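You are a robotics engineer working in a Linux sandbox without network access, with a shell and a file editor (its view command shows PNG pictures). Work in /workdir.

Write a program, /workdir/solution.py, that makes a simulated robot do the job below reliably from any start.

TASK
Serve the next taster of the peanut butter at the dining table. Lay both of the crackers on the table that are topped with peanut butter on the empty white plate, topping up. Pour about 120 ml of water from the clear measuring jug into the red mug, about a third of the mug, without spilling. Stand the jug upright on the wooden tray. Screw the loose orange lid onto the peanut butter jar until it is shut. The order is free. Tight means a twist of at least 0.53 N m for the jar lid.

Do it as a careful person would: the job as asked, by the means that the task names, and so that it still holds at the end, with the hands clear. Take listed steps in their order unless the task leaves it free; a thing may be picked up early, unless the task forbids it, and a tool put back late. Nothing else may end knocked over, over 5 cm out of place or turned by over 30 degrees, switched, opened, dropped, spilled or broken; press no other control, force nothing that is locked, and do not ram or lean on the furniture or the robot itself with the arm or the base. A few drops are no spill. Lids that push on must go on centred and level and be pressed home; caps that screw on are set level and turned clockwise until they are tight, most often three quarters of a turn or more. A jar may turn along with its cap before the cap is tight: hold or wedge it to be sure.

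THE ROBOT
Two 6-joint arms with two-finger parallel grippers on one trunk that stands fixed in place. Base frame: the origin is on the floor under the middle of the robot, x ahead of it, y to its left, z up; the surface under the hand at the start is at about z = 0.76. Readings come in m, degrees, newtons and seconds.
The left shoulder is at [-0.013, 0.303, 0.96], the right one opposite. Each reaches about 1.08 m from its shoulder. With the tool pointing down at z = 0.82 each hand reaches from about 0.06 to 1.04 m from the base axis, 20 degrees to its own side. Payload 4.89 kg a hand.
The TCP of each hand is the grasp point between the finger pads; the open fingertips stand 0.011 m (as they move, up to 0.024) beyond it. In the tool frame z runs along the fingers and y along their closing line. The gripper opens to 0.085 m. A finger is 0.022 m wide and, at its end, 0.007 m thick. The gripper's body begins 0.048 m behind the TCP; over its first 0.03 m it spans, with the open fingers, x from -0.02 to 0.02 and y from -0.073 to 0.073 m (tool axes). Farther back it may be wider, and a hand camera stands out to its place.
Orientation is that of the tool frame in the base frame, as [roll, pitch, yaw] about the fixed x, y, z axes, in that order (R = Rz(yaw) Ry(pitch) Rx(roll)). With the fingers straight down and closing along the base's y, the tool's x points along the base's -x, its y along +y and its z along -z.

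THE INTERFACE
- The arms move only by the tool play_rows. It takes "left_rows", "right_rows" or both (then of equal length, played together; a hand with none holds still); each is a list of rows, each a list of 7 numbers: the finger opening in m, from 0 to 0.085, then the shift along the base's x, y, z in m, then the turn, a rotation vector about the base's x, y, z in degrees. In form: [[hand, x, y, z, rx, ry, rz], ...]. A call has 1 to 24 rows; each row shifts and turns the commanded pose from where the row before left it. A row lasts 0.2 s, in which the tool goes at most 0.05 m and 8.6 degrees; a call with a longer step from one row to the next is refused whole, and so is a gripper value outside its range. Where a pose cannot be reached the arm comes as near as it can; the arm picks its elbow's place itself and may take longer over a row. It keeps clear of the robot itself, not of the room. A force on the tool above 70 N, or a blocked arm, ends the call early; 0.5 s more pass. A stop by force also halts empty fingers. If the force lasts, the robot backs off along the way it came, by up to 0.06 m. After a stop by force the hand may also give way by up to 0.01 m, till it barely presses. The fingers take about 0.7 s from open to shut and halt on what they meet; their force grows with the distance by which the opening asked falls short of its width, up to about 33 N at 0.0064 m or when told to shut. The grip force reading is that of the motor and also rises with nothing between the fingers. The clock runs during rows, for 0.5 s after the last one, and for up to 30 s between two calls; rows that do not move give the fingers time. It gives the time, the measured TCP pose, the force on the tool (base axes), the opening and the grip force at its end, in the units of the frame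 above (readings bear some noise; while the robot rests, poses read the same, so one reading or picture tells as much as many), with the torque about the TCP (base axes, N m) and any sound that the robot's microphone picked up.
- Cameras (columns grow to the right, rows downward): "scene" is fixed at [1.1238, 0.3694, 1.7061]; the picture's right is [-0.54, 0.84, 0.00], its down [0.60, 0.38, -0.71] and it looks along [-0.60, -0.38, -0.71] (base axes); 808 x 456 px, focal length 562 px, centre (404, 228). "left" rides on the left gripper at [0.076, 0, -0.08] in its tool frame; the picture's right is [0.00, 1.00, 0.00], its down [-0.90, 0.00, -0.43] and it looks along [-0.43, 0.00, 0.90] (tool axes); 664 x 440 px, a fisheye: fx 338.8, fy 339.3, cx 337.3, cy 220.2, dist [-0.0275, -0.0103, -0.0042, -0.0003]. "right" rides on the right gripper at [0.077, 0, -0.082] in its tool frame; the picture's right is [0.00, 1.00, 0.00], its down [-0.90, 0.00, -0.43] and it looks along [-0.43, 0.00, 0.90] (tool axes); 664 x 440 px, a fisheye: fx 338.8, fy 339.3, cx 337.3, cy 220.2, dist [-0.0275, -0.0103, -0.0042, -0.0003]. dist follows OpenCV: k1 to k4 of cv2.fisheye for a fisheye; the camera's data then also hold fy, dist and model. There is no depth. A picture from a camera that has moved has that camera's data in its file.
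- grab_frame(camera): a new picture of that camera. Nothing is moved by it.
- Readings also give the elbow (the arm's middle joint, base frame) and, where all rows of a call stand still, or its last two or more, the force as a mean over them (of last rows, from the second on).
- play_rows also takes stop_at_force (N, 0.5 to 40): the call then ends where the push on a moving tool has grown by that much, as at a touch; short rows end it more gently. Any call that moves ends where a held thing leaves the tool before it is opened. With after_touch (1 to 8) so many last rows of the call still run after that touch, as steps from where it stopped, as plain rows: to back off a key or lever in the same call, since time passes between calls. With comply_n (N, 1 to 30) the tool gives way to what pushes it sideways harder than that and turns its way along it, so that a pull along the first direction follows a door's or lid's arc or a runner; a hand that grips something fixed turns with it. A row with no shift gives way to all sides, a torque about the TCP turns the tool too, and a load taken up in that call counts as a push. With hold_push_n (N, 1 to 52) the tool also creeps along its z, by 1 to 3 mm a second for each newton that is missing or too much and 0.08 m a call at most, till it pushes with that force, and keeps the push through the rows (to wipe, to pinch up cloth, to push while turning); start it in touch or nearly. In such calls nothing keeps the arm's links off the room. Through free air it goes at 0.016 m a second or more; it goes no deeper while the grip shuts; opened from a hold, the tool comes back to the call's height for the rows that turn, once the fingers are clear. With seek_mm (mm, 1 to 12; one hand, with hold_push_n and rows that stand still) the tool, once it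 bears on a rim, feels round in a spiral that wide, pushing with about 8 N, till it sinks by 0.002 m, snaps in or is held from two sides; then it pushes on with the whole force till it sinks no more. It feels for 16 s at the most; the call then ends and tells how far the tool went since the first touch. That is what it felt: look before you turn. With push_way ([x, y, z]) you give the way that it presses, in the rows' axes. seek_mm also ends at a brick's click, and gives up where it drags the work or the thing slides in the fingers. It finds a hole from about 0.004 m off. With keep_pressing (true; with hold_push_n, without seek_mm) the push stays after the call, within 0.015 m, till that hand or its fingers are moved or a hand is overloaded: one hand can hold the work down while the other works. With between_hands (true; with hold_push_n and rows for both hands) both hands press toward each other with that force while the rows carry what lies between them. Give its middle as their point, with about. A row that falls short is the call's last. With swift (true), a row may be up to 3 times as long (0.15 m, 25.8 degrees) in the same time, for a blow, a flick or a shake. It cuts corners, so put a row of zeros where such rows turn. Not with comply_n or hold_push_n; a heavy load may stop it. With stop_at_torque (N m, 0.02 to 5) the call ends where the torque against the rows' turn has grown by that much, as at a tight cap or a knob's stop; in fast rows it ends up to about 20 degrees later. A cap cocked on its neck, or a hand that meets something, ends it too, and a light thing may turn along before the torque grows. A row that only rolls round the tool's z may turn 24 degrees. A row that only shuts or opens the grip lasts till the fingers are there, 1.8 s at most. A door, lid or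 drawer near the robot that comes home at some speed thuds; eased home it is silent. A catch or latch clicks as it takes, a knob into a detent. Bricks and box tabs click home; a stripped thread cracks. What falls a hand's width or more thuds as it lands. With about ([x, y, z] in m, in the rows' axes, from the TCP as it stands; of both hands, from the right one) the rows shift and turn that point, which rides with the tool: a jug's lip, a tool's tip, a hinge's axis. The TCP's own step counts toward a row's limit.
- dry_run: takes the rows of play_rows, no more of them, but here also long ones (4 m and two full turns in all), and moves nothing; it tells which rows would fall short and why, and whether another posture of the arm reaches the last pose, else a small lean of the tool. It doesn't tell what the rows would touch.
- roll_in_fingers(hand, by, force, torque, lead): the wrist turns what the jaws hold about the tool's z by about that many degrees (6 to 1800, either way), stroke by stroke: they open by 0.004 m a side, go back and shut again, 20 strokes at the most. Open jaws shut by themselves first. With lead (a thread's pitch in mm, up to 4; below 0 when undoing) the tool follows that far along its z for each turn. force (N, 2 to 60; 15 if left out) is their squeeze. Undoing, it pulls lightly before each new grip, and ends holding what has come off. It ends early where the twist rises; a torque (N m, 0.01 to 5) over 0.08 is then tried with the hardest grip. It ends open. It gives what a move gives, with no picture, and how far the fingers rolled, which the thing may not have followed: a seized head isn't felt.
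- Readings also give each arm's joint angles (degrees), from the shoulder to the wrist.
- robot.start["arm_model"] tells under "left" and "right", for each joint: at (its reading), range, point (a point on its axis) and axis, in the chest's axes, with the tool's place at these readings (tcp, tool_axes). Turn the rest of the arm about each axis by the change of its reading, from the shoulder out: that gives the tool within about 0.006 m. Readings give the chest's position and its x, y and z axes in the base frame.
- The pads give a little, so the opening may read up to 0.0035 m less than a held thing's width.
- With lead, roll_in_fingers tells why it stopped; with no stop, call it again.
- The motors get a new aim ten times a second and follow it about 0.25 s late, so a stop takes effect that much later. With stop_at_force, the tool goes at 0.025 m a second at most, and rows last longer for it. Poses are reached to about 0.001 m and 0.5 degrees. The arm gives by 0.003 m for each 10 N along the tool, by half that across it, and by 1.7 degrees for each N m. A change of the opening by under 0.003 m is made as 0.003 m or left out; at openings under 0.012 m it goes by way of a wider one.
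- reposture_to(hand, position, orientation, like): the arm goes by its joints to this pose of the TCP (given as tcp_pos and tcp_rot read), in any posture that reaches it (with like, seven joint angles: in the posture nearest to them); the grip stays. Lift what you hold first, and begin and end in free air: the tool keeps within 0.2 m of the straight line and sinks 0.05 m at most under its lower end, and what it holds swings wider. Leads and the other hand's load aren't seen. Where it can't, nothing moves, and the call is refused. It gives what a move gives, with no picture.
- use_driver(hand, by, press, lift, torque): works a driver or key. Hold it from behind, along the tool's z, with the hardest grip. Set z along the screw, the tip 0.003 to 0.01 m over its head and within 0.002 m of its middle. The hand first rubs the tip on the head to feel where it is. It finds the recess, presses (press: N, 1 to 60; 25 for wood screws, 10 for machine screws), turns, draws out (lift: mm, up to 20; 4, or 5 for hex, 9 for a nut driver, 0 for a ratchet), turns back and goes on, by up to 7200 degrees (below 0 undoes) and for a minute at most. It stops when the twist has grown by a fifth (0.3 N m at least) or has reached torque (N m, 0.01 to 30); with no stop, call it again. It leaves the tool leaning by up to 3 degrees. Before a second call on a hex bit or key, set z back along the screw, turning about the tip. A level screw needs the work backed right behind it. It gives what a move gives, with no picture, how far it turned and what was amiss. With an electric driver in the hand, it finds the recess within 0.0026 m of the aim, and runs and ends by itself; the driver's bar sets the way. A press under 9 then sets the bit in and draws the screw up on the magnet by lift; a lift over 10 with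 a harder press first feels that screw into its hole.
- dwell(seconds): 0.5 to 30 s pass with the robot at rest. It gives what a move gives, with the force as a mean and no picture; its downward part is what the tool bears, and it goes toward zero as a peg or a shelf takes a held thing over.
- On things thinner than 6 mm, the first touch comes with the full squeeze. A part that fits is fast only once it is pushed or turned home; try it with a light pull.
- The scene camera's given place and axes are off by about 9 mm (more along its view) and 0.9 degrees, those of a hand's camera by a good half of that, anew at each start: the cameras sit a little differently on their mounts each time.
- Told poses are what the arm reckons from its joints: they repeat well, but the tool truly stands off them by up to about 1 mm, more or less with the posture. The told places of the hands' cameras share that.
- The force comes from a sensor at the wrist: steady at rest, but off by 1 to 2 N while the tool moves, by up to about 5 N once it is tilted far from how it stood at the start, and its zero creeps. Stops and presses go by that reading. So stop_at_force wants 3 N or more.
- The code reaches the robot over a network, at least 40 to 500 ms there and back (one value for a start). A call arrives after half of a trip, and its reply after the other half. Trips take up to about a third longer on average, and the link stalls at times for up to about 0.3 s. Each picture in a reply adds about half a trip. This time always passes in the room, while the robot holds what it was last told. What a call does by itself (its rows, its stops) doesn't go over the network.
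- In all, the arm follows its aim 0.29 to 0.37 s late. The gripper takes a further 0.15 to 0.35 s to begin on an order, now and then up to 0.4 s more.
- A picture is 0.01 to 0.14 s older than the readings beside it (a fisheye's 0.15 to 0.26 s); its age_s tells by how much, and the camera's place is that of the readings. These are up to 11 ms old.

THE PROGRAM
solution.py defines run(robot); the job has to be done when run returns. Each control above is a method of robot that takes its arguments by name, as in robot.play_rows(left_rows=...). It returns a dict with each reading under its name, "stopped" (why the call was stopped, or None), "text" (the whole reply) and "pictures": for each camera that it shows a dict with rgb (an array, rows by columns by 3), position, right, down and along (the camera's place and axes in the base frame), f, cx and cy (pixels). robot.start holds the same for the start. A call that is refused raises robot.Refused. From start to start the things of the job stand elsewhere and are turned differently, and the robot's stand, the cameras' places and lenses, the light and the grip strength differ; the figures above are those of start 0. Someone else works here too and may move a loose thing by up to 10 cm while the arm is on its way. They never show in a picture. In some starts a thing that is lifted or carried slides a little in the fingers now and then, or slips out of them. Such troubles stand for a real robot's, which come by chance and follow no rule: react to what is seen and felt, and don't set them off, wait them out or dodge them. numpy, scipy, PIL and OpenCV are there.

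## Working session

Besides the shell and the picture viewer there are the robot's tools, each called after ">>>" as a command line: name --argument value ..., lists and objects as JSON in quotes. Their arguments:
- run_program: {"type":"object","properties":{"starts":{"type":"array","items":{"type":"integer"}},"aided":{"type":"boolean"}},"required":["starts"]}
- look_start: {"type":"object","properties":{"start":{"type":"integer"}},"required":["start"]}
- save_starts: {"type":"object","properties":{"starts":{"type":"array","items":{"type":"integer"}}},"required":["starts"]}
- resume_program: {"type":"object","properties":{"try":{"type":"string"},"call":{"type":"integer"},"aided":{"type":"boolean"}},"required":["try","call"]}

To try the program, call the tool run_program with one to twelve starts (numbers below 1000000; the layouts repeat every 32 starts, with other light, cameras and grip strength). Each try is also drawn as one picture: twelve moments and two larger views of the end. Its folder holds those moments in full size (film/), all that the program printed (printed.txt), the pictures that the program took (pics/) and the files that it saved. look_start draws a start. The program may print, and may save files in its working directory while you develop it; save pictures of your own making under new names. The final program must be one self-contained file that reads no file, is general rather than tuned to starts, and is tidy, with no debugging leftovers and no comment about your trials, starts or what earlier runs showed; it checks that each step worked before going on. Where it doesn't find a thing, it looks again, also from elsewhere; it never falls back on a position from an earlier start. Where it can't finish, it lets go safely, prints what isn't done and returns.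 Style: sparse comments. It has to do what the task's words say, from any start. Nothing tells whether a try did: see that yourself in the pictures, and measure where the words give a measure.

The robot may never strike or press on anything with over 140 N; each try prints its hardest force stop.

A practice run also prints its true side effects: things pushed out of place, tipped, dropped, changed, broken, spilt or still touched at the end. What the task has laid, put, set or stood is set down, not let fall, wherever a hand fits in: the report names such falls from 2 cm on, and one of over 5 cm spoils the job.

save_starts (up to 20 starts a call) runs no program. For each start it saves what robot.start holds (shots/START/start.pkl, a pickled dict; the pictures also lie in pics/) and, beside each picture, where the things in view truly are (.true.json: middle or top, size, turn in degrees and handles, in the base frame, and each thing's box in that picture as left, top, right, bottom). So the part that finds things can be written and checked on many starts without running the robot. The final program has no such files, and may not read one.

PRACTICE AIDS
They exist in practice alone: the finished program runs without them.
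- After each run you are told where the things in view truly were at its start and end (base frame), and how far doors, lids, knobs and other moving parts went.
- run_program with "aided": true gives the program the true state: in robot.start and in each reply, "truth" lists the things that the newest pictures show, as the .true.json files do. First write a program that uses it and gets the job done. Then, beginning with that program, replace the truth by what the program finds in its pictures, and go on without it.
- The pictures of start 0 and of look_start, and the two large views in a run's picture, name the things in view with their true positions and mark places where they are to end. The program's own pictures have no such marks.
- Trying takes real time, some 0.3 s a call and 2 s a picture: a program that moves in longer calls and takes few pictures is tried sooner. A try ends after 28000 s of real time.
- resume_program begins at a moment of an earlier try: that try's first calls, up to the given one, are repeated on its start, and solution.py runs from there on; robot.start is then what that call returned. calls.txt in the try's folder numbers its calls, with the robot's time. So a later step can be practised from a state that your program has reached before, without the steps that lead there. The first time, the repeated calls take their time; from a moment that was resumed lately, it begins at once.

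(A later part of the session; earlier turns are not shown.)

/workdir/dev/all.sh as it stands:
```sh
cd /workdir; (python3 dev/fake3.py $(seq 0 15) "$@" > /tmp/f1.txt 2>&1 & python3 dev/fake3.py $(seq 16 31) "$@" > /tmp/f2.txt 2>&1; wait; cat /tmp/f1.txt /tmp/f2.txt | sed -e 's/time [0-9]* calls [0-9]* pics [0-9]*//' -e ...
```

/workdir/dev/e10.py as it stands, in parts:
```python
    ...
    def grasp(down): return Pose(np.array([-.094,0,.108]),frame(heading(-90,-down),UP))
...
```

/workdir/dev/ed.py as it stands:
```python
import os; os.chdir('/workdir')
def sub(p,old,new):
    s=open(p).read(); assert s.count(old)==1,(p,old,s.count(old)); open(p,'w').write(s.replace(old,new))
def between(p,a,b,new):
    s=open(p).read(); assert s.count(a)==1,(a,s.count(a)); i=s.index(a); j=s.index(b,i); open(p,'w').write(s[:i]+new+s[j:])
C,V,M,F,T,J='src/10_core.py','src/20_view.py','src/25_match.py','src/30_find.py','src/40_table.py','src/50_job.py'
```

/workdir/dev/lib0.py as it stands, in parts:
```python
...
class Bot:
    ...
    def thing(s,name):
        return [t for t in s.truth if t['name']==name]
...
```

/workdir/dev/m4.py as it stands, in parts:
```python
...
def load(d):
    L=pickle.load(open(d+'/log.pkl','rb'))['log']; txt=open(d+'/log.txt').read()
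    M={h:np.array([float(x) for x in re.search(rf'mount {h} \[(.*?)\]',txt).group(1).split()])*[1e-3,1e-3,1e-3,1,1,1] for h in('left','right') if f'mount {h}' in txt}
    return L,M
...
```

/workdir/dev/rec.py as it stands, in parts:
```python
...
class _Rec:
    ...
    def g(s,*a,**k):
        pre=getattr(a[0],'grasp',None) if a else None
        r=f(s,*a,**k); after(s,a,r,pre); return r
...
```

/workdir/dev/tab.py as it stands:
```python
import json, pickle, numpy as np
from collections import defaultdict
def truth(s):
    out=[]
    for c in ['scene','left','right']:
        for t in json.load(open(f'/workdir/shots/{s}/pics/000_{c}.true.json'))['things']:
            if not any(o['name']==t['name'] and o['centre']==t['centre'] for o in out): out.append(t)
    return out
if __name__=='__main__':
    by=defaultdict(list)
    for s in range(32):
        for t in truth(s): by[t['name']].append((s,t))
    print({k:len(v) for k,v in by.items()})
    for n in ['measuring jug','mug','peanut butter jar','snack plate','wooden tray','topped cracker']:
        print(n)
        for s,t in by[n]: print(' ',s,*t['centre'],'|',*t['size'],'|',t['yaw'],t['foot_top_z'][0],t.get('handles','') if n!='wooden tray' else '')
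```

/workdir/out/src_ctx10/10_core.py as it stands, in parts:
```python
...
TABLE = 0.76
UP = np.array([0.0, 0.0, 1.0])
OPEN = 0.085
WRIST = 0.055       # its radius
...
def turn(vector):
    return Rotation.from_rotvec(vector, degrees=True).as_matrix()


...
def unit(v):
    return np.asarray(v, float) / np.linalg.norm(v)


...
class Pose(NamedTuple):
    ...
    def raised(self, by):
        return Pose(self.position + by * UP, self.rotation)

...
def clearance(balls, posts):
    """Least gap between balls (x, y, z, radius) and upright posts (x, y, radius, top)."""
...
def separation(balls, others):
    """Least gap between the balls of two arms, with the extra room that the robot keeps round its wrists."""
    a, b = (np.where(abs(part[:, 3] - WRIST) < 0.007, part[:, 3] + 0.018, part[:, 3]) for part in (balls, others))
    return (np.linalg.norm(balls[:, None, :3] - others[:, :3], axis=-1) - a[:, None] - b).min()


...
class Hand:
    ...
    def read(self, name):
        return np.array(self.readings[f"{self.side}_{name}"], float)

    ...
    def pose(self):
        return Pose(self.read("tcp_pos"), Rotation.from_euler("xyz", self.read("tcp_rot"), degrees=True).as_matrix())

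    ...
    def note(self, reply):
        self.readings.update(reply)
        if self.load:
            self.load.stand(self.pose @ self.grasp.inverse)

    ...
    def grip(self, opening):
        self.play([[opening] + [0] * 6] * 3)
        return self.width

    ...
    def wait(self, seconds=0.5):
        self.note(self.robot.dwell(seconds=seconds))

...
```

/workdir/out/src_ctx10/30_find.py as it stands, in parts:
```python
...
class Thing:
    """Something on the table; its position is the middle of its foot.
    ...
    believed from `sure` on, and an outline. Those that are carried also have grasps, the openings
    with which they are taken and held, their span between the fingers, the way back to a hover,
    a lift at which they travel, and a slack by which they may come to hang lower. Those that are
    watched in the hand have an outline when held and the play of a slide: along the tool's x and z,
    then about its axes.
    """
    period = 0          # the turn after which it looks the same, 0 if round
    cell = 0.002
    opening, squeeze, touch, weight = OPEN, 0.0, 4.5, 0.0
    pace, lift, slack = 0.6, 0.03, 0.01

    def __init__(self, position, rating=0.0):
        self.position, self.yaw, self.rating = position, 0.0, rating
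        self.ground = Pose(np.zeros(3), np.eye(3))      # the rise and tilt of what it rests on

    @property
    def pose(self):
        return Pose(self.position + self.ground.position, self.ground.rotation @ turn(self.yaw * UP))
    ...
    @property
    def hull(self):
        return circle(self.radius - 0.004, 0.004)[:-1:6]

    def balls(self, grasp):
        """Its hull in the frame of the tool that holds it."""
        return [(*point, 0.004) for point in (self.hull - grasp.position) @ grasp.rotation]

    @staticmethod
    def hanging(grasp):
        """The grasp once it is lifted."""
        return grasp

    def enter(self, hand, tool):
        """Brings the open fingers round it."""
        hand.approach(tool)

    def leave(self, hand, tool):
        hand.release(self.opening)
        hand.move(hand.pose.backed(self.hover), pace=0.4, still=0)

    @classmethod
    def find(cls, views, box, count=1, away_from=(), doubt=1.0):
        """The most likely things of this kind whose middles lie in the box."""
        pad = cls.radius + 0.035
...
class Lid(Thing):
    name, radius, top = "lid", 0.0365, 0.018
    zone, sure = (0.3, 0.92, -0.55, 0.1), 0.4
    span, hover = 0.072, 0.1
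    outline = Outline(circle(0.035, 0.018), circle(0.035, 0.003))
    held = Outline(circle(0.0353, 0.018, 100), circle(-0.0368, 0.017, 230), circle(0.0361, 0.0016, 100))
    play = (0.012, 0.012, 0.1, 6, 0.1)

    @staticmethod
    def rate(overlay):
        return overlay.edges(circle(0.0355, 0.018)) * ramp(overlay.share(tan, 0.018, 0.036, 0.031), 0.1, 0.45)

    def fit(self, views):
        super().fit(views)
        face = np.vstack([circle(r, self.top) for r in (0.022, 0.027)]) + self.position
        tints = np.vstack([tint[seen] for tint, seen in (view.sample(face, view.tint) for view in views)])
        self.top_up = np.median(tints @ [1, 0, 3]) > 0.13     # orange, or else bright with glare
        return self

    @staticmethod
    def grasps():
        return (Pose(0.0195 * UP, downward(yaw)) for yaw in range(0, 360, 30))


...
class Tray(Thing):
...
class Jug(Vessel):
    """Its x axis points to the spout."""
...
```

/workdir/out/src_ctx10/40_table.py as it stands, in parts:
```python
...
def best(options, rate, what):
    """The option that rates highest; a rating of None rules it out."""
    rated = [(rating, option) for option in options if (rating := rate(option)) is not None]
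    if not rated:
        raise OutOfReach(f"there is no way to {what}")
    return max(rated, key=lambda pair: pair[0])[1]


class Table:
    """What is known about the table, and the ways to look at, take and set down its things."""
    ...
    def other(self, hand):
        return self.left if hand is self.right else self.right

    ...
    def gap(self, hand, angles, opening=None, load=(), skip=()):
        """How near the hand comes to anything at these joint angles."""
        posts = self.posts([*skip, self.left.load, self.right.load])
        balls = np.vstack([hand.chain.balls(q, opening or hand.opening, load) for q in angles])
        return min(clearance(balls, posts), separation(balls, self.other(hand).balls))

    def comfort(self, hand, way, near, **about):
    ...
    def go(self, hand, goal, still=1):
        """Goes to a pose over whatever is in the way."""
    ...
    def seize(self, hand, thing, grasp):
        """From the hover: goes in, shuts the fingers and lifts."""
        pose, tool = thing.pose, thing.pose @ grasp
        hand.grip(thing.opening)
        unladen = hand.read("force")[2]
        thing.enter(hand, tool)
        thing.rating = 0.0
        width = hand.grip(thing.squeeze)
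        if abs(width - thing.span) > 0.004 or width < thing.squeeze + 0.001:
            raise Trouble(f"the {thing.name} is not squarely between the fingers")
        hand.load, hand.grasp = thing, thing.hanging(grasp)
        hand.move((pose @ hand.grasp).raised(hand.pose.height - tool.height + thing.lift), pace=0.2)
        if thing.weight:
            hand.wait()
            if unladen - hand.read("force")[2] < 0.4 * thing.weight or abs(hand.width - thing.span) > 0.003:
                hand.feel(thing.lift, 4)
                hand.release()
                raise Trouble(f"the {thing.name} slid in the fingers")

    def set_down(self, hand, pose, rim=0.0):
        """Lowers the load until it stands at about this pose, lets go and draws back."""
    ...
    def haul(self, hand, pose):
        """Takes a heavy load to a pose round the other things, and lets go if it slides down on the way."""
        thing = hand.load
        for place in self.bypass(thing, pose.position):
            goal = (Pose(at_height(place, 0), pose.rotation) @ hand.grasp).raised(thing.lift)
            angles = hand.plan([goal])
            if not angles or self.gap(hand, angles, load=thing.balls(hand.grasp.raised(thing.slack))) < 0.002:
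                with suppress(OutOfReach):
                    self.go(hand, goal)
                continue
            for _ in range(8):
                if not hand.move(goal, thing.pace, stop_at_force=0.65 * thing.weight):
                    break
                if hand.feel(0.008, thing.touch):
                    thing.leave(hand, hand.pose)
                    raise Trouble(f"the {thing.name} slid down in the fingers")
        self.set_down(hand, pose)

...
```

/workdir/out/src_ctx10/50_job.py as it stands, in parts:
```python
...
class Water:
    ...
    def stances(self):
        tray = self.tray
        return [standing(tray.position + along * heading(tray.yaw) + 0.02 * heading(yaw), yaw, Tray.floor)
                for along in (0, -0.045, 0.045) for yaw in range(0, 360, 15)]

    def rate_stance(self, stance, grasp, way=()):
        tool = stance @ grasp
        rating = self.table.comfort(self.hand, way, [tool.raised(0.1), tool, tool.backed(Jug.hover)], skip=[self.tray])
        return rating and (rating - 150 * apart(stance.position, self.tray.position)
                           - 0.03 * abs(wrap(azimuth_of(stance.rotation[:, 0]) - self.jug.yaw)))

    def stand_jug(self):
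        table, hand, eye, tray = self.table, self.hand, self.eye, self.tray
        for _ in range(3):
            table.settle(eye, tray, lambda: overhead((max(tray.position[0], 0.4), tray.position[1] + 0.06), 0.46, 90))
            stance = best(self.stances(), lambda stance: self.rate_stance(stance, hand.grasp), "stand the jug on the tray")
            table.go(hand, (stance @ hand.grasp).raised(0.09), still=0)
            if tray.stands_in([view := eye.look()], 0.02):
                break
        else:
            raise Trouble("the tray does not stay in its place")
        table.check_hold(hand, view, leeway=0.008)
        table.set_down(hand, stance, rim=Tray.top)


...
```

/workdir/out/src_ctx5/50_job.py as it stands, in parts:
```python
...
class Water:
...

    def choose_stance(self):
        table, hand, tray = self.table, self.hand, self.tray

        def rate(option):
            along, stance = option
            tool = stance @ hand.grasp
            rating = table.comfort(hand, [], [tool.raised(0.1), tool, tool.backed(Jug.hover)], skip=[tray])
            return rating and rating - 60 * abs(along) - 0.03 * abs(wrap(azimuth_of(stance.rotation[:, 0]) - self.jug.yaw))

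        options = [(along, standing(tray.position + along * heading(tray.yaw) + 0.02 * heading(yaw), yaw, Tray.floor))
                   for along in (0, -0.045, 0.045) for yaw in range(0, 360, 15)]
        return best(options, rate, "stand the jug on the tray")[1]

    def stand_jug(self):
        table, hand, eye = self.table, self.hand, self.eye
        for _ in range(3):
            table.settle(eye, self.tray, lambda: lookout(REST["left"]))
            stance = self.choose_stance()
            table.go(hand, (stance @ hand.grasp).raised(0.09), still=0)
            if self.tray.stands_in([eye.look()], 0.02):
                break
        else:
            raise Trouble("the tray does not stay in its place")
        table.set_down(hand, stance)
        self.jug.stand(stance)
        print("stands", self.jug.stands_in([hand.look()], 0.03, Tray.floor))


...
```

```bash
cd /workdir; python3 - <<'E'
exec(open('/workdir/dev/ed.py').read())
sub(T,'''        """How near the hand comes to anything at these joint angles."""
        posts = self.posts([*skip, self.left.load, self.right.load])
        balls = np.vstack([hand.chain.balls(q, opening or hand.opening, load) for q in angles])
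        return min(clearance(balls, posts), separation(balls, self.other(hand).balls))
''','''        """How near the hand comes to anything at these joint angles, and the wrist to what lies flat on the table."""
        posts = self.posts([*skip, self.left.load, self.right.load])
        balls = np.vstack([hand.chain.balls(q, opening or hand.opening, load) for q in angles])
        wrist = (balls[:, 2] - balls[:, 3])[balls[:, 3] >= WRIST].min() - TABLE - 0.015
        return min(clearance(balls, posts), separation(balls, self.other(hand).balls), wrist)
''')
sub(F,'''    def enter(self, hand, tool):
        """Brings the open fingers round it."""
''','''    @staticmethod
    def landing(grasp):
        """The grasp by which it is set down."""
        return grasp

    def enter(self, hand, tool):
        """Brings the open fingers round it."""
''')
sub(F,'''    def enter(self, hand, tool):
        """The fingers half shut on the way in''','''    @staticmethod
    def landing(grasp):
        """After a slide it lands a little askew, rather than with the wrist down at the table."""
        along = grasp.rotation[:, 2]
        askew = max(16 + np.degrees(np.arcsin(along[2])), 0)
        return Pose(np.zeros(3), turn(askew * unit(np.cross(UP, along)))) @ grasp

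    def enter(self, hand, tool):
        """The fingers half shut on the way in''')
sub(J,'''    def stand_jug(self):
        table, hand, eye, tray = self.table, self.hand, self.eye, self.tray
''','''    def choose_stance(self):
        hand = self.hand
        hand.grasp = Jug.landing(hand.grasp)
        return best(self.stances(), lambda stance: self.rate_stance(stance, hand.grasp), "stand the jug on the tray")

    def stand_jug(self):
        table, hand, eye, tray = self.table, self.hand, self.eye, self.tray
''')
sub(J,'''            stance = best(self.stances(), lambda stance: self.rate_stance(stance, hand.grasp), "stand the jug on the tray")
            table.go(hand, (stance @ hand.grasp).raised(0.09), still=0)
''','''            table.go(hand, (self.choose_stance() @ hand.grasp).raised(0.09), still=0)
''')
sub(J,'''        table.set_down(hand, stance, rim=Tray.top)''','''        table.set_down(hand, self.choose_stance(), rim=Tray.top)''')
sub(T,'''        thing = hand.load
        yaws = thing.yaw + np.arange(0, 360, 30)
''','''        thing, hand.grasp = hand.load, hand.load.landing(hand.grasp)
        yaws = thing.yaw + np.arange(0, 360, 30)
''')
sub(F,'''    opening, squeeze, touch, weight = OPEN, 0.0, 4.5, 0.0
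''','''    opening, nip, squeeze, touch, weight = OPEN, None, 0.0, 4.5, 0.0
''')
sub(F,'''    span, hover = 0.072, 0.1
''','''    span, hover = 0.072, 0.1
    nip = 0.0692        # a hard grip would press it down and push away what it lies on
''')
sub(T,'''        width = hand.grip(thing.squeeze)
''','''        width = hand.grip(thing.nip or thing.squeeze)
''')
sub(T,'''        if thing.weight:
            hand.wait()
''','''        if thing.nip:
            hand.grip(thing.squeeze)
        if thing.weight:
            hand.wait()
''')
E
sed -n 1,200p dev/fake3.py
```

```text
# kinematic stand-in with truth-based finders: fake3.py N... [-v] [-m]
import sys,os,pickle,glob,time,traceback; os.chdir('/workdir'); sys.path.insert(0,'dev')
from tab import truth
for f in sorted(glob.glob('src/*.py')): exec(compile(open(f).read(),f,'exec'))
np.set_printoptions(precision=3,suppress=True,linewidth=170)
class Obj:
    def __init__(s,kind,c,yaw): s.kind=kind; s.pose=standing(c,yaw); s.by=None
class Fake:
    class Refused(Exception): pass
    def __init__(s,n):
        s.start=pickle.load(open(f'shots/{n}/start.pkl','rb')); s.st=dict(s.start); s.t=0; s.calls=0; s.pics=0
        s.arm={h:Chain(s.start['arm_model'][h],np.array([0,0,.96])) for h in('left','right')}; s.q={h:s.arm[h].rest.copy() for h in s.arm}
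        s.w={h:OPEN for h in s.arm}; s.O=[]; s.screwed=0; s.mug=0; s.hold={}; s.note=[]; s.arms=(9,); s.tilt=0; s.low=(9,); s.faults=0
        T=truth(n); rng=s.rng=np.random.default_rng(n+int(os.environ.get('SEED',0)))
        g=lambda nm:[t for t in T if t['name']==nm and not(nm=='mug' and t['centre'][0]>.6)]
        for K,nm in((Cracker,'topped cracker'),(Jar,'peanut butter jar'),(Plate,'snack plate'),(Mug,'mug'),(Jug,'measuring jug'),(Tray,'wooden tray')):
            for t in g(nm): s.O.append(Obj(K,np.array(t['centre'])-{Mug:.019,Jug:.015}.get(K,0)*heading(t['yaw']),t['yaw']+180*(K is Jug)))
        s.O.append(Obj(Lid,np.array(g('snack plate')[0]['centre'])+[-.021,-.176,0],0)); s.O[-1].pose=s.O[-1].pose
        s.O.append(Obj(Cruet,np.array(g('mini pumpkin')[0]['centre'])+[.239,.019,0],0)); s.up=False
        if '-m' in sys.argv:
            for _ in range(200):
                o=s.O[rng.integers(len(s.O)-1)]; p=o.pose.position+rng.uniform(.05,.1)*heading(rng.uniform(0,360)); rad=lambda k:{Tray:.15,Mug:.05}.get(k,k.radius)
                if p[0]>.2+rad(o.kind) and p[1]>s.O[-1].pose.position[1]+.13 and all(apart(p,a.pose.position)>rad(a.kind)+rad(o.kind)+.01 for a in s.O if a is not o): o.pose=Pose(p,o.pose.rotation); print('moved',o.kind.name,p); break
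        s.jar0=[o for o in s.O if o.kind is Jar][0].pose
    def floor(s,o):
        for a in s.O:
            if a.kind in(Plate,Tray) and apart(a.pose.position,o.pose.position)<.08: return a.kind.floor
            if o.kind is Lid and a.kind is Jar and apart(a.pose.position,o.pose.position)<.01: return .084
        return 0
    def play_rows(s,**k):
        s.calls+=1; why=None; slip=None
        h='left' if 'left_rows' in k else 'right'; moving=any(any(r[1:]) for r in k[h+'_rows'])
        if '-s' in sys.argv and moving and s.faults<4:
            held=[o for o in s.O if o.by==h and o.kind is not Jug and o.pose.height>s.floor(o)+.004]; where=[f.name for f in traceback.extract_stack()[4:-2]][-5:-1]
            if held and s.rng.random()<.06:
                o=held[0]; s.faults+=1; print('> slip',o.kind.name,h,*where); o.by=None; s.hold[h]=None; s.w[h]=k[h+'_rows'][0][0]
                for _ in range(99):
                    p=o.pose.position+(s.rng.normal(0,.04,3) if o.kind is Lid else 0)
                    if o.kind is not Lid or all(apart(p,a.pose.position)>a.kind.radius+.04 for a in s.O if a is not o): break
                o.pose=standing(p,azimuth_of(o.pose.rotation[:,0])); s.st[h+'_grip_width']=s.w[h]
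                if o.kind is Lid: s.up=s.rng.random()<.5
                return dict(s.st,stopped='the held thing left the tool')
            if s.rng.random()<.008:
                s.faults+=1; print('> block',h,*where); return dict(s.st,stopped='blocked')
        for h in s.arm:
            if h+'_rows' not in k: continue
            p,R=s.arm[h].forward(s.q[h])[:2]; assert 1<=len(k[h+'_rows'])<=24
            for r in k[h+'_rows']:
                assert np.linalg.norm(r[1:4])<=.05 and np.linalg.norm(r[4:])<=8.6 and 0<=r[0]<=.085,r
                p=p+r[1:4]; R=turn(r[4:])@R; q=s.arm[h].inverse((p,R),s.q[h]); s.t+=max(.2,np.linalg.norm(r[1:4])/.025 if 'stop_at_force' in k else 0)
                assert q is not None and s.arm[h].margin(q)>0,(h,p,q,s.q[h]); s.q[h]=q; tool=Pose(p,R)
                near=[o for o in s.O if hasattr(o.kind,'span') and np.linalg.norm((o.pose@Pose(np.array({Jug:[-.088,0,.11],Jar:[0,0,.06]}.get(o.kind,[0,0,.01])),np.eye(3))).position-p)<(.045 if o.kind is Jar else .025)]
                span=lambda o:.048 if o.kind is Jug and R[2,2]<-.9 else o.kind.span
                near.sort(key=lambda o:o.kind is not Lid)
                if s.screwed>250 and h=='right': near=[o for o in near if o.kind is not Lid]
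                if s.w[h] in(.072,.053,.048,.0705,.01) and s.hold.get(h): near=[s.hold[h]]
                if near and r[0]<span(near[0]) and (s.hold.get(h) or (not moving and r[0]<s.w[h])):
                    o=near[0]
                    if s.hold.get(h) is not o:
                        if o.kind is Lid and o.by: o.pose=o.pose@Pose(.018*UP,turn([180,0,0])); s.up=True
                        o.by=h; o.g=tool.inverse@o.pose; s.hold[h]=o
                        if o.kind is Jug: s.note.append(('A' if span(o)>.02 else 'E'+'-+'[int(o.g.rotation[2,1]>0)])+h[0]+str(round(azimuth_of(R[:,2]))))
                        if o.kind is Jug and span(o)<.02: o.g=Jug.hanging(o.g.inverse).inverse
                    s.w[h]=span(o)
                else:
                    if s.hold.get(h) and s.hold[h].kind is Jug: s.note.append('>'+str(round(azimuth_of(R[:,2]))))
                    s.w[h]=r[0]; s.hold[h]=None
                    for o in s.O:
                        if o.by==h: o.by=None
                held=[o for o in s.O if o.by==h]
                for o in held:
                    o.pose=tool@o.g
                    if o.kind is Lid and s.floor(o)>.05 and h=='left' and o.pose.height<.09:
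                        s.screwed-=r[6]
                        if 'stop_at_torque' in k and s.screwed>260: why='torque grew by the amount asked'
                    if 'stop_at_force' in k and o.pose.height<=s.floor(o) and r[3]<0: why='force changed by as much as was asked'
                if not held and 'stop_at_force' in k and tool.height<.0155 and r[3]<0: why='force changed by as much as was asked'
                posts=STAND+[P for o in s.O if not o.by and (apart(o.pose.position,p)>.115 or o.kind is Cruet) and o.kind not in(Tray,) for P in o.kind(o.pose.position).posts]
                gap=clearance(s.arm[h].balls(q,s.w[h]),posts)
                if gap<s.low[0]: s.low=(float(round(gap,3)),h,p.round(2),[f.name for f in traceback.extract_stack()[4:-2]][-4:])
                oh='left' if h=='right' else 'right'; g2=separation(s.arm[h].balls(q,s.w[h]),np.vstack([s.arm[oh].balls(s.q[oh],s.w[oh]),s.arm[oh].upper_balls(s.q[oh])]))
                if g2<s.arms[0] and not {"hand_over","screw","seat_lid","let_go"}&{f.name for f in traceback.extract_stack()}: s.arms=(float(round(g2,3)),h,[f.name for f in traceback.extract_stack()[4:-2]][-5:-1])
                for o in held:
                    if o.kind is Jug and (tl:=np.degrees(np.arccos(min(1,o.pose.rotation[2,2]))))>s.tilt:
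                        s.tilt=tl; s.az=round(azimuth_of(o.pose.rotation[:,2])); s.mug=max(0,(tl-Jug.tilt_for(410))*22)
                if why: break
            s.st[h+'_tcp_pos']=list(p.round(4)); s.st[h+'_tcp_rot']=list(Rotation.from_matrix(R).as_euler('xyz',degrees=True)); s.st[h+'_joint angles']=list(np.insert(q,2,0)); s.t+=.9; s.st['clock']=s.t
            s.st[h+'_force']=[0,0,-3.5*bool(s.hold.get(h))]; s.st[h+'_grip_width']=s.w[h]; s.st[h+'_moment']=[0,0,max(0,s.screwed-259)*.2*(s.w['left']<.08)]
            if '-v' in sys.argv: print(h,p.round(3),q.round(0),[f.name for f in traceback.extract_stack()[4:-2]][-4:])
        return dict(s.st,stopped=why)
    def dwell(s,seconds): s.t+=seconds; s.calls+=1; s.st['clock']=s.t; return {**s.st,'left_mean force':[0,0,0],'right_mean force':[0,0,0]}
def _find(cls,views,box,count=1,away_from=(),doubt=1):
    out=[]
    for o in F.O:
        p=o.pose.position
        if issubclass(cls,o.kind) and box[0]<=p[0]<=box[1] and box[2]<=p[1]<=box[3] and all(apart(p,a)>.03 for a in away_from):
            t=cls(at_height(p,0),.6); t.yaw=azimuth_of(o.pose.rotation[:,0])%cls.period if cls.period else 0
            if cls is Lid: t.top_up=F.up
            out.append(t)
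    return out[:count]
def _look(h,steady=False): F.pics+=1; h.wait(); return None
Thing.find=classmethod(_find); Thing.fit=lambda s,v:s; Hand.look=_look; calibrate=lambda v,b:np.zeros(6); Table.check_hold=lambda s,h,*o,**k:None; Thing.stands_in=lambda s,v,r,h=0:any(isinstance(s,o.kind) and apart(o.pose.position,s.position)<r for o in F.O)
Thing.again=lambda s,v:[]; Outline.match=lambda *a:.6; Cracker.study=lambda s,v:True
def _water(s,v):
    s.level=s.step=0
    if isinstance(s,Jug): return 410
    return F.mug or None
Vessel.water=_water
_p=print
def print(*a,**k):
    if '-v' in sys.argv or str(a[0]).startswith(('Trouble','Not','moved','>')): _p(*a,**k)
_wp=Water.watch_pose
def wp(s):
    r=_wp(s); d=r.position+.076*r.rotation[:,0]-s.mug.position; F.note.append(f'w{azimuth_of(d):.0f}'); return r
Water.watch_pose=wp
for n in [int(a) for a in sys.argv[1:] if a[0]!='-']:
    F=Fake(n); t0=time.time()
    try: run(F)
    except Exception: print('> EXC',traceback.format_exc().splitlines()[-1],[f.name for f in traceback.extract_tb(sys.exc_info()[2])][-4:])
    jar=[o for o in F.O if o.kind is Jar][0].pose
    print('>',n,'time',round(F.t),'calls',F.calls,'pics',F.pics,'cpu',round(time.time()-t0),'jar',round(apart(jar[0],F.jar0[0]),3),round(np.linalg.norm(turn_vector(jar[1]@F.jar0[1].T))),*F.note,'pour',getattr(F,'az',0),round(F.mug),'gap',F.low[0],F.low[3][0],'arms',*F.arms)
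```

```bash
cd /workdir; python3 - <<'E'
exec(open('/workdir/dev/ed.py').read())
sub(F,"opening, nip, squeeze, touch, weight = OPEN, None, 0.0, 4.5, 0.0","opening, nip, squeeze, touch, weight = OPEN, 0.0, 0.0, 4.5, 0.0")
sub(T,'''        width = hand.grip(thing.nip or thing.squeeze)
        if abs(width - thing.span) > 0.004 or width < thing.squeeze + 0.001:
''','''        width = hand.grip(thing.nip or thing.squeeze)
        if abs(width - thing.span) > 0.004 or width < hand.opening + 0.001:
''')
sub(J,'''            table.go(hand, (self.choose_stance() @ hand.grasp).raised(0.09), still=0)
''','''            stance = self.choose_stance()
            table.go(hand, (stance @ hand.grasp).raised(0.09), still=0)
''')
P='dev/fake3.py'
sub(P,"Thing.again=lambda","""def _hold(s,h,*o,**k):
    o=F.hold.get(h.side)
    if '-j' in sys.argv and o and o.kind is Jug:
        names={f.name for f in traceback.extract_stack()}
        if F.rng.random()<(.7 if 'stand_jug' in names else .05):
            R=turn(F.rng.uniform(-1,1,3)*[4,4,2]+[0,F.rng.choice([-8,-8,5])*np.sign(o.g.rotation[0,2]),0]); o.g=Pose(np.zeros(3),R)@o.g; F.note.append('slide')
        h.grasp=o.g.inverse
Table.check_hold=_hold
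Thing.again=lambda""")
sub(P,"                if gap<s.low[0]:","""                B=s.arm[h].balls(q,s.w[h]); gap=min(gap,(B[:,2]-B[:,3])[B[:,3]>.05].min()-TABLE,clearance(B[B[:,3]>.05],[P for o in s.O if not o.by for P in o.kind(o.pose.position).posts if o.kind is not Tray]))
                if gap<s.low[0]:""")
E
bash dev/all.sh; bash dev/all.sh -j
```

```text
0:0.015/0.095 1:0.016/0.031 2:0.015/0.032 3:0.016/0.067 4:0.015/0.005 5:0.015/0.096 6:0.008/0.095 7:0.013/0.082 8:0.006/0.095 9:0.006/0.022 10:0.016/0.095 11:0.014/0.095 12:0.005/0.095 13:0.002/0.031 14:0.014/0.067 15:0.015/0.095 16:0.015/0.049 17:0.016/0.096 18:0.014/0.044 19:0.009/0.039 20:0.015/0.095 21:0.015/0.044 22:0.016/0.067 23:0.015/0.095 24:0.016/0.006 25:0.016/0.067 26:0.014/0.095 27:0.015/0.096 28:0.016/0.095 29:0.016/0.095 30:0.015/0.095 31:0.016/0.096 > EXC AssertionError: (right array(0.517 0.068 0.924) array( 15.839  53.432 111.218 249.207  29.408 175.989) array( 15.904  53.096
> 0  cpu 5 E-r148 w135 slide slide pour 165 54 gap 0.006 pour arms 0.103 right pour meter tip
--
> EXC AssertionError: (right array(0.687 0.056 0.936) array( 11.252  61.357  85.429 236.687  29.786 176.448) array( 11.403  60.653
> 15  cpu 5 E-r-176 w165 slide slide pour 155 82 gap 0.001 pour arms 0.101 right pour meter tip
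--
Not done: pouring the water and standing the jug on the tray (the mug holds about 141 ml)
> 20  cpu 12 E-r174 w-165 slide slide >124 pour -177 141 gap 0.015 take_jug arms 0.092 right pour meter tip

0:0.006/0.103 1:0.016/0.031 2:0.015/0.032 3:0.016/0.066 4:0.015/0.005 5:0.015/0.079 6:0.008/0.094 7:0.013/0.077 8:0.005/0.091 9:0.006/0.022 10:0.016/0.092 11:0.005/0.101 12:0.005/0.095 13:0.002/0.031 14:0.014/0.066 15:0.001/0.101 16:0.015/0.049 17:0.016/0.085 18:0.002/0.046 19:0.009/0.039 20:0.015/0.092 21:0.015/0.044 22:0.016/0.067 23:0.015/0.091 24:0.016/0.006 25:0.016/0.072 26:0.014/0.091 27:0.009/0.097 28:0.016/0.095 29:0.016/0.098 30:0.003/0.091 31:0.005/0.098 
```

```bash
cd /workdir && ls && wc -l src/*.py && cat build.sh && cat dev/all.sh && ls runs | tail -5
```

```text
__pycache__
build.sh
dev
out
pics
runs
shots
solution.py
src
start0
  351 src/10_core.py
  150 src/20_view.py
  129 src/25_match.py
  384 src/30_find.py
  374 src/40_table.py
  561 src/50_job.py
 1949 total
#!/bin/bash
# build.sh dev|final [extra files]
cd /workdir; m=$1; shift
case $m in
 final) cat src/*.py > solution.py;;
 dev) cat src/*.py "$@" dev/rec.py > solution.py;;
 exp) cat src/[123]*.py "$@" dev/rec.py > solution.py;;
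esac
python3 -m py_compile solution.py && wc -l solution.py
cd /workdir; (python3 dev/fake3.py $(seq 0 15) "$@" > /tmp/f1.txt 2>&1 & python3 dev/fake3.py $(seq 16 31) "$@" > /tmp/f2.txt 2>&1; wait; cat /tmp/f1.txt /tmp/f2.txt | sed -e 's/time [0-9]* calls [0-9]* pics [0-9]*//' -e 's/ jar 0.0 0//' -e "s/[]',[]//g" | cut -c1-130 | uniq > /tmp/all.txt; grep -v -B0 '^> [0-9]' -A1 /tmp/all.txt | head -50; echo; grep '^> [0-9]' /tmp/all.txt | awk '{for(i=1;i<=NF;i++){if($i=="gap")g=$(i+1);if($i=="arms")a=$(i+1)} printf "%s:%s/%s ",$2,g,a}')
033_start700006
033_start800007
033_start900008
034_start18
034_start600005
```

```bash
cd /workdir && cat src/10_core.py
```

```text
"""Serve the peanut butter taster: pour the water, lay the crackers, shut the jar.

Lengths are in metres and angles in degrees, in the robot's base frame.
"""
from contextlib import suppress
from copy import copy
from functools import cached_property
from itertools import product
from typing import NamedTuple

import cv2
import numpy as np
from scipy import ndimage
from scipy.optimize import differential_evolution, least_squares, minimize
from scipy.sparse.csgraph import dijkstra
from scipy.spatial.transform import Rotation

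TABLE = 0.76
UP = np.array([0.0, 0.0, 1.0])
OPEN = 0.085
WRIST = 0.055       # its radius


class Trouble(Exception):
    """A step did not work."""


class OutOfReach(Trouble):
    """An arm has no way to do what it should."""


# ---------------------------------------------------------------- geometry

def turn(vector):
    return Rotation.from_rotvec(vector, degrees=True).as_matrix()


def turn_vector(R):
    return Rotation.from_matrix(R).as_rotvec(degrees=True)


def unit(v):
    return np.asarray(v, float) / np.linalg.norm(v)


def heading(azimuth, elevation=0.0):
    a, e = np.radians(azimuth), np.radians(elevation)
    return np.stack([np.cos(a) * np.cos(e), np.sin(a) * np.cos(e), np.sin(e) + 0 * a], -1)


def azimuth_of(v):
    return np.degrees(np.arctan2(v[1], v[0]))


def wrap(angle, period=360):
    return (angle + period / 2) % period - period / 2


def apart(a, b):
    return np.hypot(a[0] - b[0], a[1] - b[1])


def at_height(p, height):
    return np.array([p[0], p[1], TABLE + height])


def frame(z, x):
    z = unit(z)
    x = unit(x - z * np.dot(x, z))
    return np.column_stack([x, np.cross(z, x), z])


def downward(yaw, lean=0.0):
    """Fingers down, camera toward yaw, leant about the closing line."""
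    return frame(-UP, heading(yaw)) @ turn([0, lean, 0])


def swing_and_yaw(R):
    """Splits an orientation into a yaw and a swing from straight down, given in the yawed axes."""
    axis = np.cross(-UP, R[:, 2])
    sine = np.linalg.norm(axis)
    swing = axis / max(sine, 1e-9) * np.degrees(np.arctan2(sine, -R[2, 2]))
    yaw = azimuth_of(turn(-swing) @ R[:, 0])
    return swing @ turn(yaw * UP), yaw


class Pose(NamedTuple):
    position: np.ndarray
    rotation: np.ndarray

    def __matmul__(self, other):
        return Pose(self.position + self.rotation @ other.position, self.rotation @ other.rotation)

    @property
    def inverse(self):
        return Pose(-self.position @ self.rotation, self.rotation.T)

    @property
    def height(self):
        return self.position[2] - TABLE

    def raised(self, by):
        return Pose(self.position + by * UP, self.rotation)

    def backed(self, by):
        return Pose(self.position - by * self.rotation[:, 2], self.rotation)


def standing(place, yaw=0.0, height=0.0):
    return Pose(at_height(place, height), turn(yaw * UP))


def overhead(place, height, yaw):
    return Pose(at_height(place, height), downward(yaw))


class Line:
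    """A straight way between two poses; calling it with 0..1 gives a pose."""

    def __init__(self, start, goal, far_round=False):
        self.start, self.shift = start[0], goal[0] - start[0]
        self.swing, self.yaw = swing_and_yaw(start[1])
        swing, yaw = swing_and_yaw(goal[1])
        self.tip, self.spin = swing - self.swing, wrap(yaw - self.yaw)
        if far_round:
            self.spin -= np.copysign(360, self.spin)

    def __call__(self, s):
        return Pose(self.start + s * self.shift,
                    turn((self.yaw + s * self.spin) * UP) @ turn(self.swing + s * self.tip) @ downward(0))

    def steps(self, shift, angle):
        return max(np.linalg.norm(self.shift) / shift,
                   (np.linalg.norm(self.tip) + abs(self.spin)) / angle, 0.01)


def clearance(balls, posts):
    """Least gap between balls (x, y, z, radius) and upright posts (x, y, radius, top)."""
    b, p = np.asarray(balls)[:, None], np.asarray(posts)[None]
    side = np.linalg.norm(b[..., :2] - p[..., :2], axis=-1) - p[..., 2]
    above = b[..., 2] - p[..., 3]
    gap = np.where((side > 0) & (above > 0), np.hypot(side, above), np.maximum(side, above))
    return (gap - b[..., 3]).min()


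def separation(balls, others):
    """Least gap between the balls of two arms, with the extra room that the robot keeps round its wrists."""
    a, b = (np.where(abs(part[:, 3] - WRIST) < 0.007, part[:, 3] + 0.018, part[:, 3]) for part in (balls, others))
    return (np.linalg.norm(balls[:, None, :3] - others[:, :3], axis=-1) - a[:, None] - b).min()


# ---------------------------------------------------------------- arms

class Chain:
    """Kinematics of one arm."""
    JOINTS = [0, 1, 3, 4, 5, 6]

    def __init__(self, model, chest):
        self.rest, self.limits, self.points, self.axes = (
            np.array(model[key], float)[self.JOINTS] for key in ("at", "range", "point", "axis"))
        self.points += chest
        self.axes /= np.linalg.norm(self.axes, axis=1, keepdims=True)
        self.tcp = np.array(model["tcp"]) + chest
        self.tool = Rotation.from_matrix(np.array(model["tool_axes"]).T).as_matrix()

    def forward(self, q):
        R, t, points, axes = np.eye(3), np.zeros(3), [], []
        for point, axis, step in zip(self.points, self.axes, turn(self.axes * (q - self.rest)[:, None])):
            points.append(R @ point + t)
            axes.append(R @ axis)
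            t, R = t + R @ (point - step @ point), R @ step
        return R @ self.tcp + t, R @ self.tool, np.array(points), np.array(axes)

    def inverse(self, pose, q):
        for _ in range(25):
            p, R, points, axes = self.forward(q)
            error = np.r_[pose[0] - p, 0.3 * np.radians(turn_vector(pose[1] @ R.T))]
            if np.linalg.norm(error) < 3e-4:
                return q
            J = np.vstack([np.cross(axes, p - points).T, 0.3 * axes.T])
            step = np.degrees(np.linalg.solve(J.T @ J + 1e-5 * np.eye(6), J.T @ error))
            q = q + step * min(1, 20 / np.abs(step).max())
        return None

    def margin(self, q):
        """Degrees to the nearest joint stop or to the stretched or folded elbow."""
        fold = 148 if q[3] > 230 else min(141 + 0.28 * max(q[3] - 90, 0), 158)
        return min((q - self.limits[:, 0]).min(), (self.limits[:, 1] - q).min(), q[2] - 10, fold - q[2])

    def trace(self, poses, q):
        """The joint angles at each of these close poses, or None if one is out of reach."""
        angles = []
        for pose in poses:
            before, q = q, self.inverse(pose, q)
            if (q is None or self.margin(q) < 1.5 or np.abs(q - before).max() > 45
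                    or apart(pose[0], self.points[0]) < 0.25):
                return None
            angles.append(q)
        return angles

    def route(self, q, goal):
        """The straight way from joint angles q to a pose and the angles along it, or None."""
        start = self.forward(q)[:2]
        for far_round in (False, True):
            line = Line(start, goal, far_round)
            count = int(np.ceil(line.steps(0.04, 13)))
            angles = self.trace([line((i + 1) / count) for i in range(count)], q)
            if angles:
                return line, angles
        return None

    def balls(self, q, opening, load=()):
        """The forearm, wrist, camera and fingers as balls, with those of a load in the tool's frame."""
        p, R, points, _ = self.forward(q)
        y = opening / 2
        half = [(0.006, y + 0.003, 0.009, 0.006), (-0.006, y + 0.003, 0.009, 0.006),
                (0, y + 0.006, -0.012, 0.012), (0, y + 0.014, -0.036, 0.018), (0, 0.053, -0.065, 0.023)]
        hand = np.array(half + [(a, -b, c, r) for a, b, c, r in half] + [
            (0, 0, -0.08, 0.032), (0, 0, -0.125, 0.045), (0, 0, -0.18, 0.045), (0, 0, -0.242, WRIST),
            (0.078, 0, -0.092, 0.03), *load])
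        hand[:, :3] = p + hand[:, :3] @ R.T
        forearm = [np.r_[points[3] + s * (points[2] - points[3]), WRIST] for s in (0, 0.25, 0.5)]
        return np.vstack([hand, forearm, np.r_[points[4], 0.06]])

    def upper_balls(self, q):
        """The base, upper arm and elbow."""
        _, _, (base, shoulder, elbow, wrist, *_), _ = self.forward(q)
        middles = [at_height(base, 0.1), at_height(base, 0.2), *np.linspace(shoulder, elbow, 5), (3 * elbow + wrist) / 4]
        return np.array([(*middle, 0.085) for middle in middles])


class Hand:
    """One arm with its gripper and camera. Both hands share the latest readings."""

    def __init__(self, robot, side, readings):
        self.robot, self.side, self.readings = robot, side, readings
        self.chain = Chain(robot.start["arm_model"][side], np.array(robot.start["chest position"]))
        self.opening = OPEN
        self.mount = np.zeros(6)
        self.load = None    # the thing that is carried
        self.grasp = None   # the tool's pose in that thing's frame

    def read(self, name):
        return np.array(self.readings[f"{self.side}_{name}"], float)

    @property
    def pose(self):
        return Pose(self.read("tcp_pos"), Rotation.from_euler("xyz", self.read("tcp_rot"), degrees=True).as_matrix())

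    @property
    def yaw(self):
        return swing_and_yaw(self.pose.rotation)[1]

    @property
    def joints(self):
        return self.read("joint angles")[Chain.JOINTS]

    @property
    def width(self):
        return float(self.read("grip_width"))

    @property
    def burden(self):
        return self.load.balls(self.grasp) if self.load else ()

    @property
    def balls(self):
        """What the other arm has to keep out of."""
        return np.vstack([self.chain.balls(self.joints, self.opening, self.burden), self.chain.upper_balls(self.joints)])

    def plan(self, poses, q=None):
        """The joint angles all along the straight ways through these poses, or None."""
        angles = [self.joints if q is None else q]
        for pose in poses:
            route = self.chain.route(angles[-1], pose)
            if route is None:
                return None
            angles += route[1]
        return angles[1:]

    def note(self, reply):
        self.readings.update(reply)
        if self.load:
            self.load.stand(self.pose @ self.grasp.inverse)

    def play(self, rows, **options):
        """Returns whether the touch or twist that was asked for stopped the rows."""
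        rows = [[float(v) for v in row] for row in rows]
        reply = self.robot.play_rows(**{f"{self.side}_rows": rows}, **options)
        self.note(reply)
        self.opening = rows[-1][0]
        why = reply["stopped"]
        if self.load and ((why and "left the tool" in why) or self.width < self.load.squeeze + 0.001):
            lost, self.load = self.load, None
            raise Trouble(f"the {lost.name} slipped out of the {self.side} hand")
        if why and "asked" not in why and "seek_mm" not in options:
            raise Trouble(why)
        if not why and any("out of reach" in key for key in reply):
            raise Trouble(f"the {self.side} arm fell short")
        return bool(why)

    def sweep(self, way, steps, still=1, **options):
        """Follows way(0..1) in about so many rows, easing in and out."""
        calls = int(np.ceil(steps / 19))
        p, R = self.pose
        for call in range(calls):
            count = int(np.ceil(steps / calls)) + 2
            speed = np.minimum(np.minimum(np.arange(1, count + 1), np.arange(count, 0, -1)), 3)
            rows = []
            for s in (call + np.cumsum(speed) / speed.sum()) / calls:
                p1, R1 = way(s)
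                rows.append([self.opening, *(p1 - p), *turn_vector(R1 @ R.T)])
                p, R = p1, R1
            if call == calls - 1:
                rows += [[self.opening] + [0] * 6] * still
            if self.play(rows, **options):
                return True
        return False

    def move(self, goal, pace=1.0, still=1, **options):
        route = self.chain.route(self.joints, goal)
        if route is None:
            raise OutOfReach(f"the {self.side} arm cannot reach {np.round(goal.position, 2)}")
        line = Line(self.pose, goal, far_round=abs(route[0].spin - Line(self.pose, goal).spin) > 180)
        return self.sweep(line, line.steps(0.045 * pace, 8 * pace), still, **options)

    def approach(self, goal):
        """The last stretch to a grasp, on which nothing may be touched."""
        if self.move(goal, pace=0.2, stop_at_force=8):
            raise Trouble(f"the {self.side} fingers met something")

    def feel(self, depth, force, way=-UP):
        """Creeps on until something is touched; returns whether it was."""
        count = int(np.clip(np.ceil(depth / 0.003), 1, 24))
        return self.play([[self.opening, *(way * depth / count), 0, 0, 0]] * count, stop_at_force=force)

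    def grip(self, opening):
        self.play([[opening] + [0] * 6] * 3)
        return self.width

    def release(self, opening=OPEN):
        self.load = None
        self.grip(opening)

    def wait(self, seconds=0.5):
        self.note(self.robot.dwell(seconds=seconds))

    def look(self, steady=False):
        if not steady:
            self.wait()
        return View(self.robot.grab_frame(camera=self.side)["pictures"][self.side], self.mount)
```

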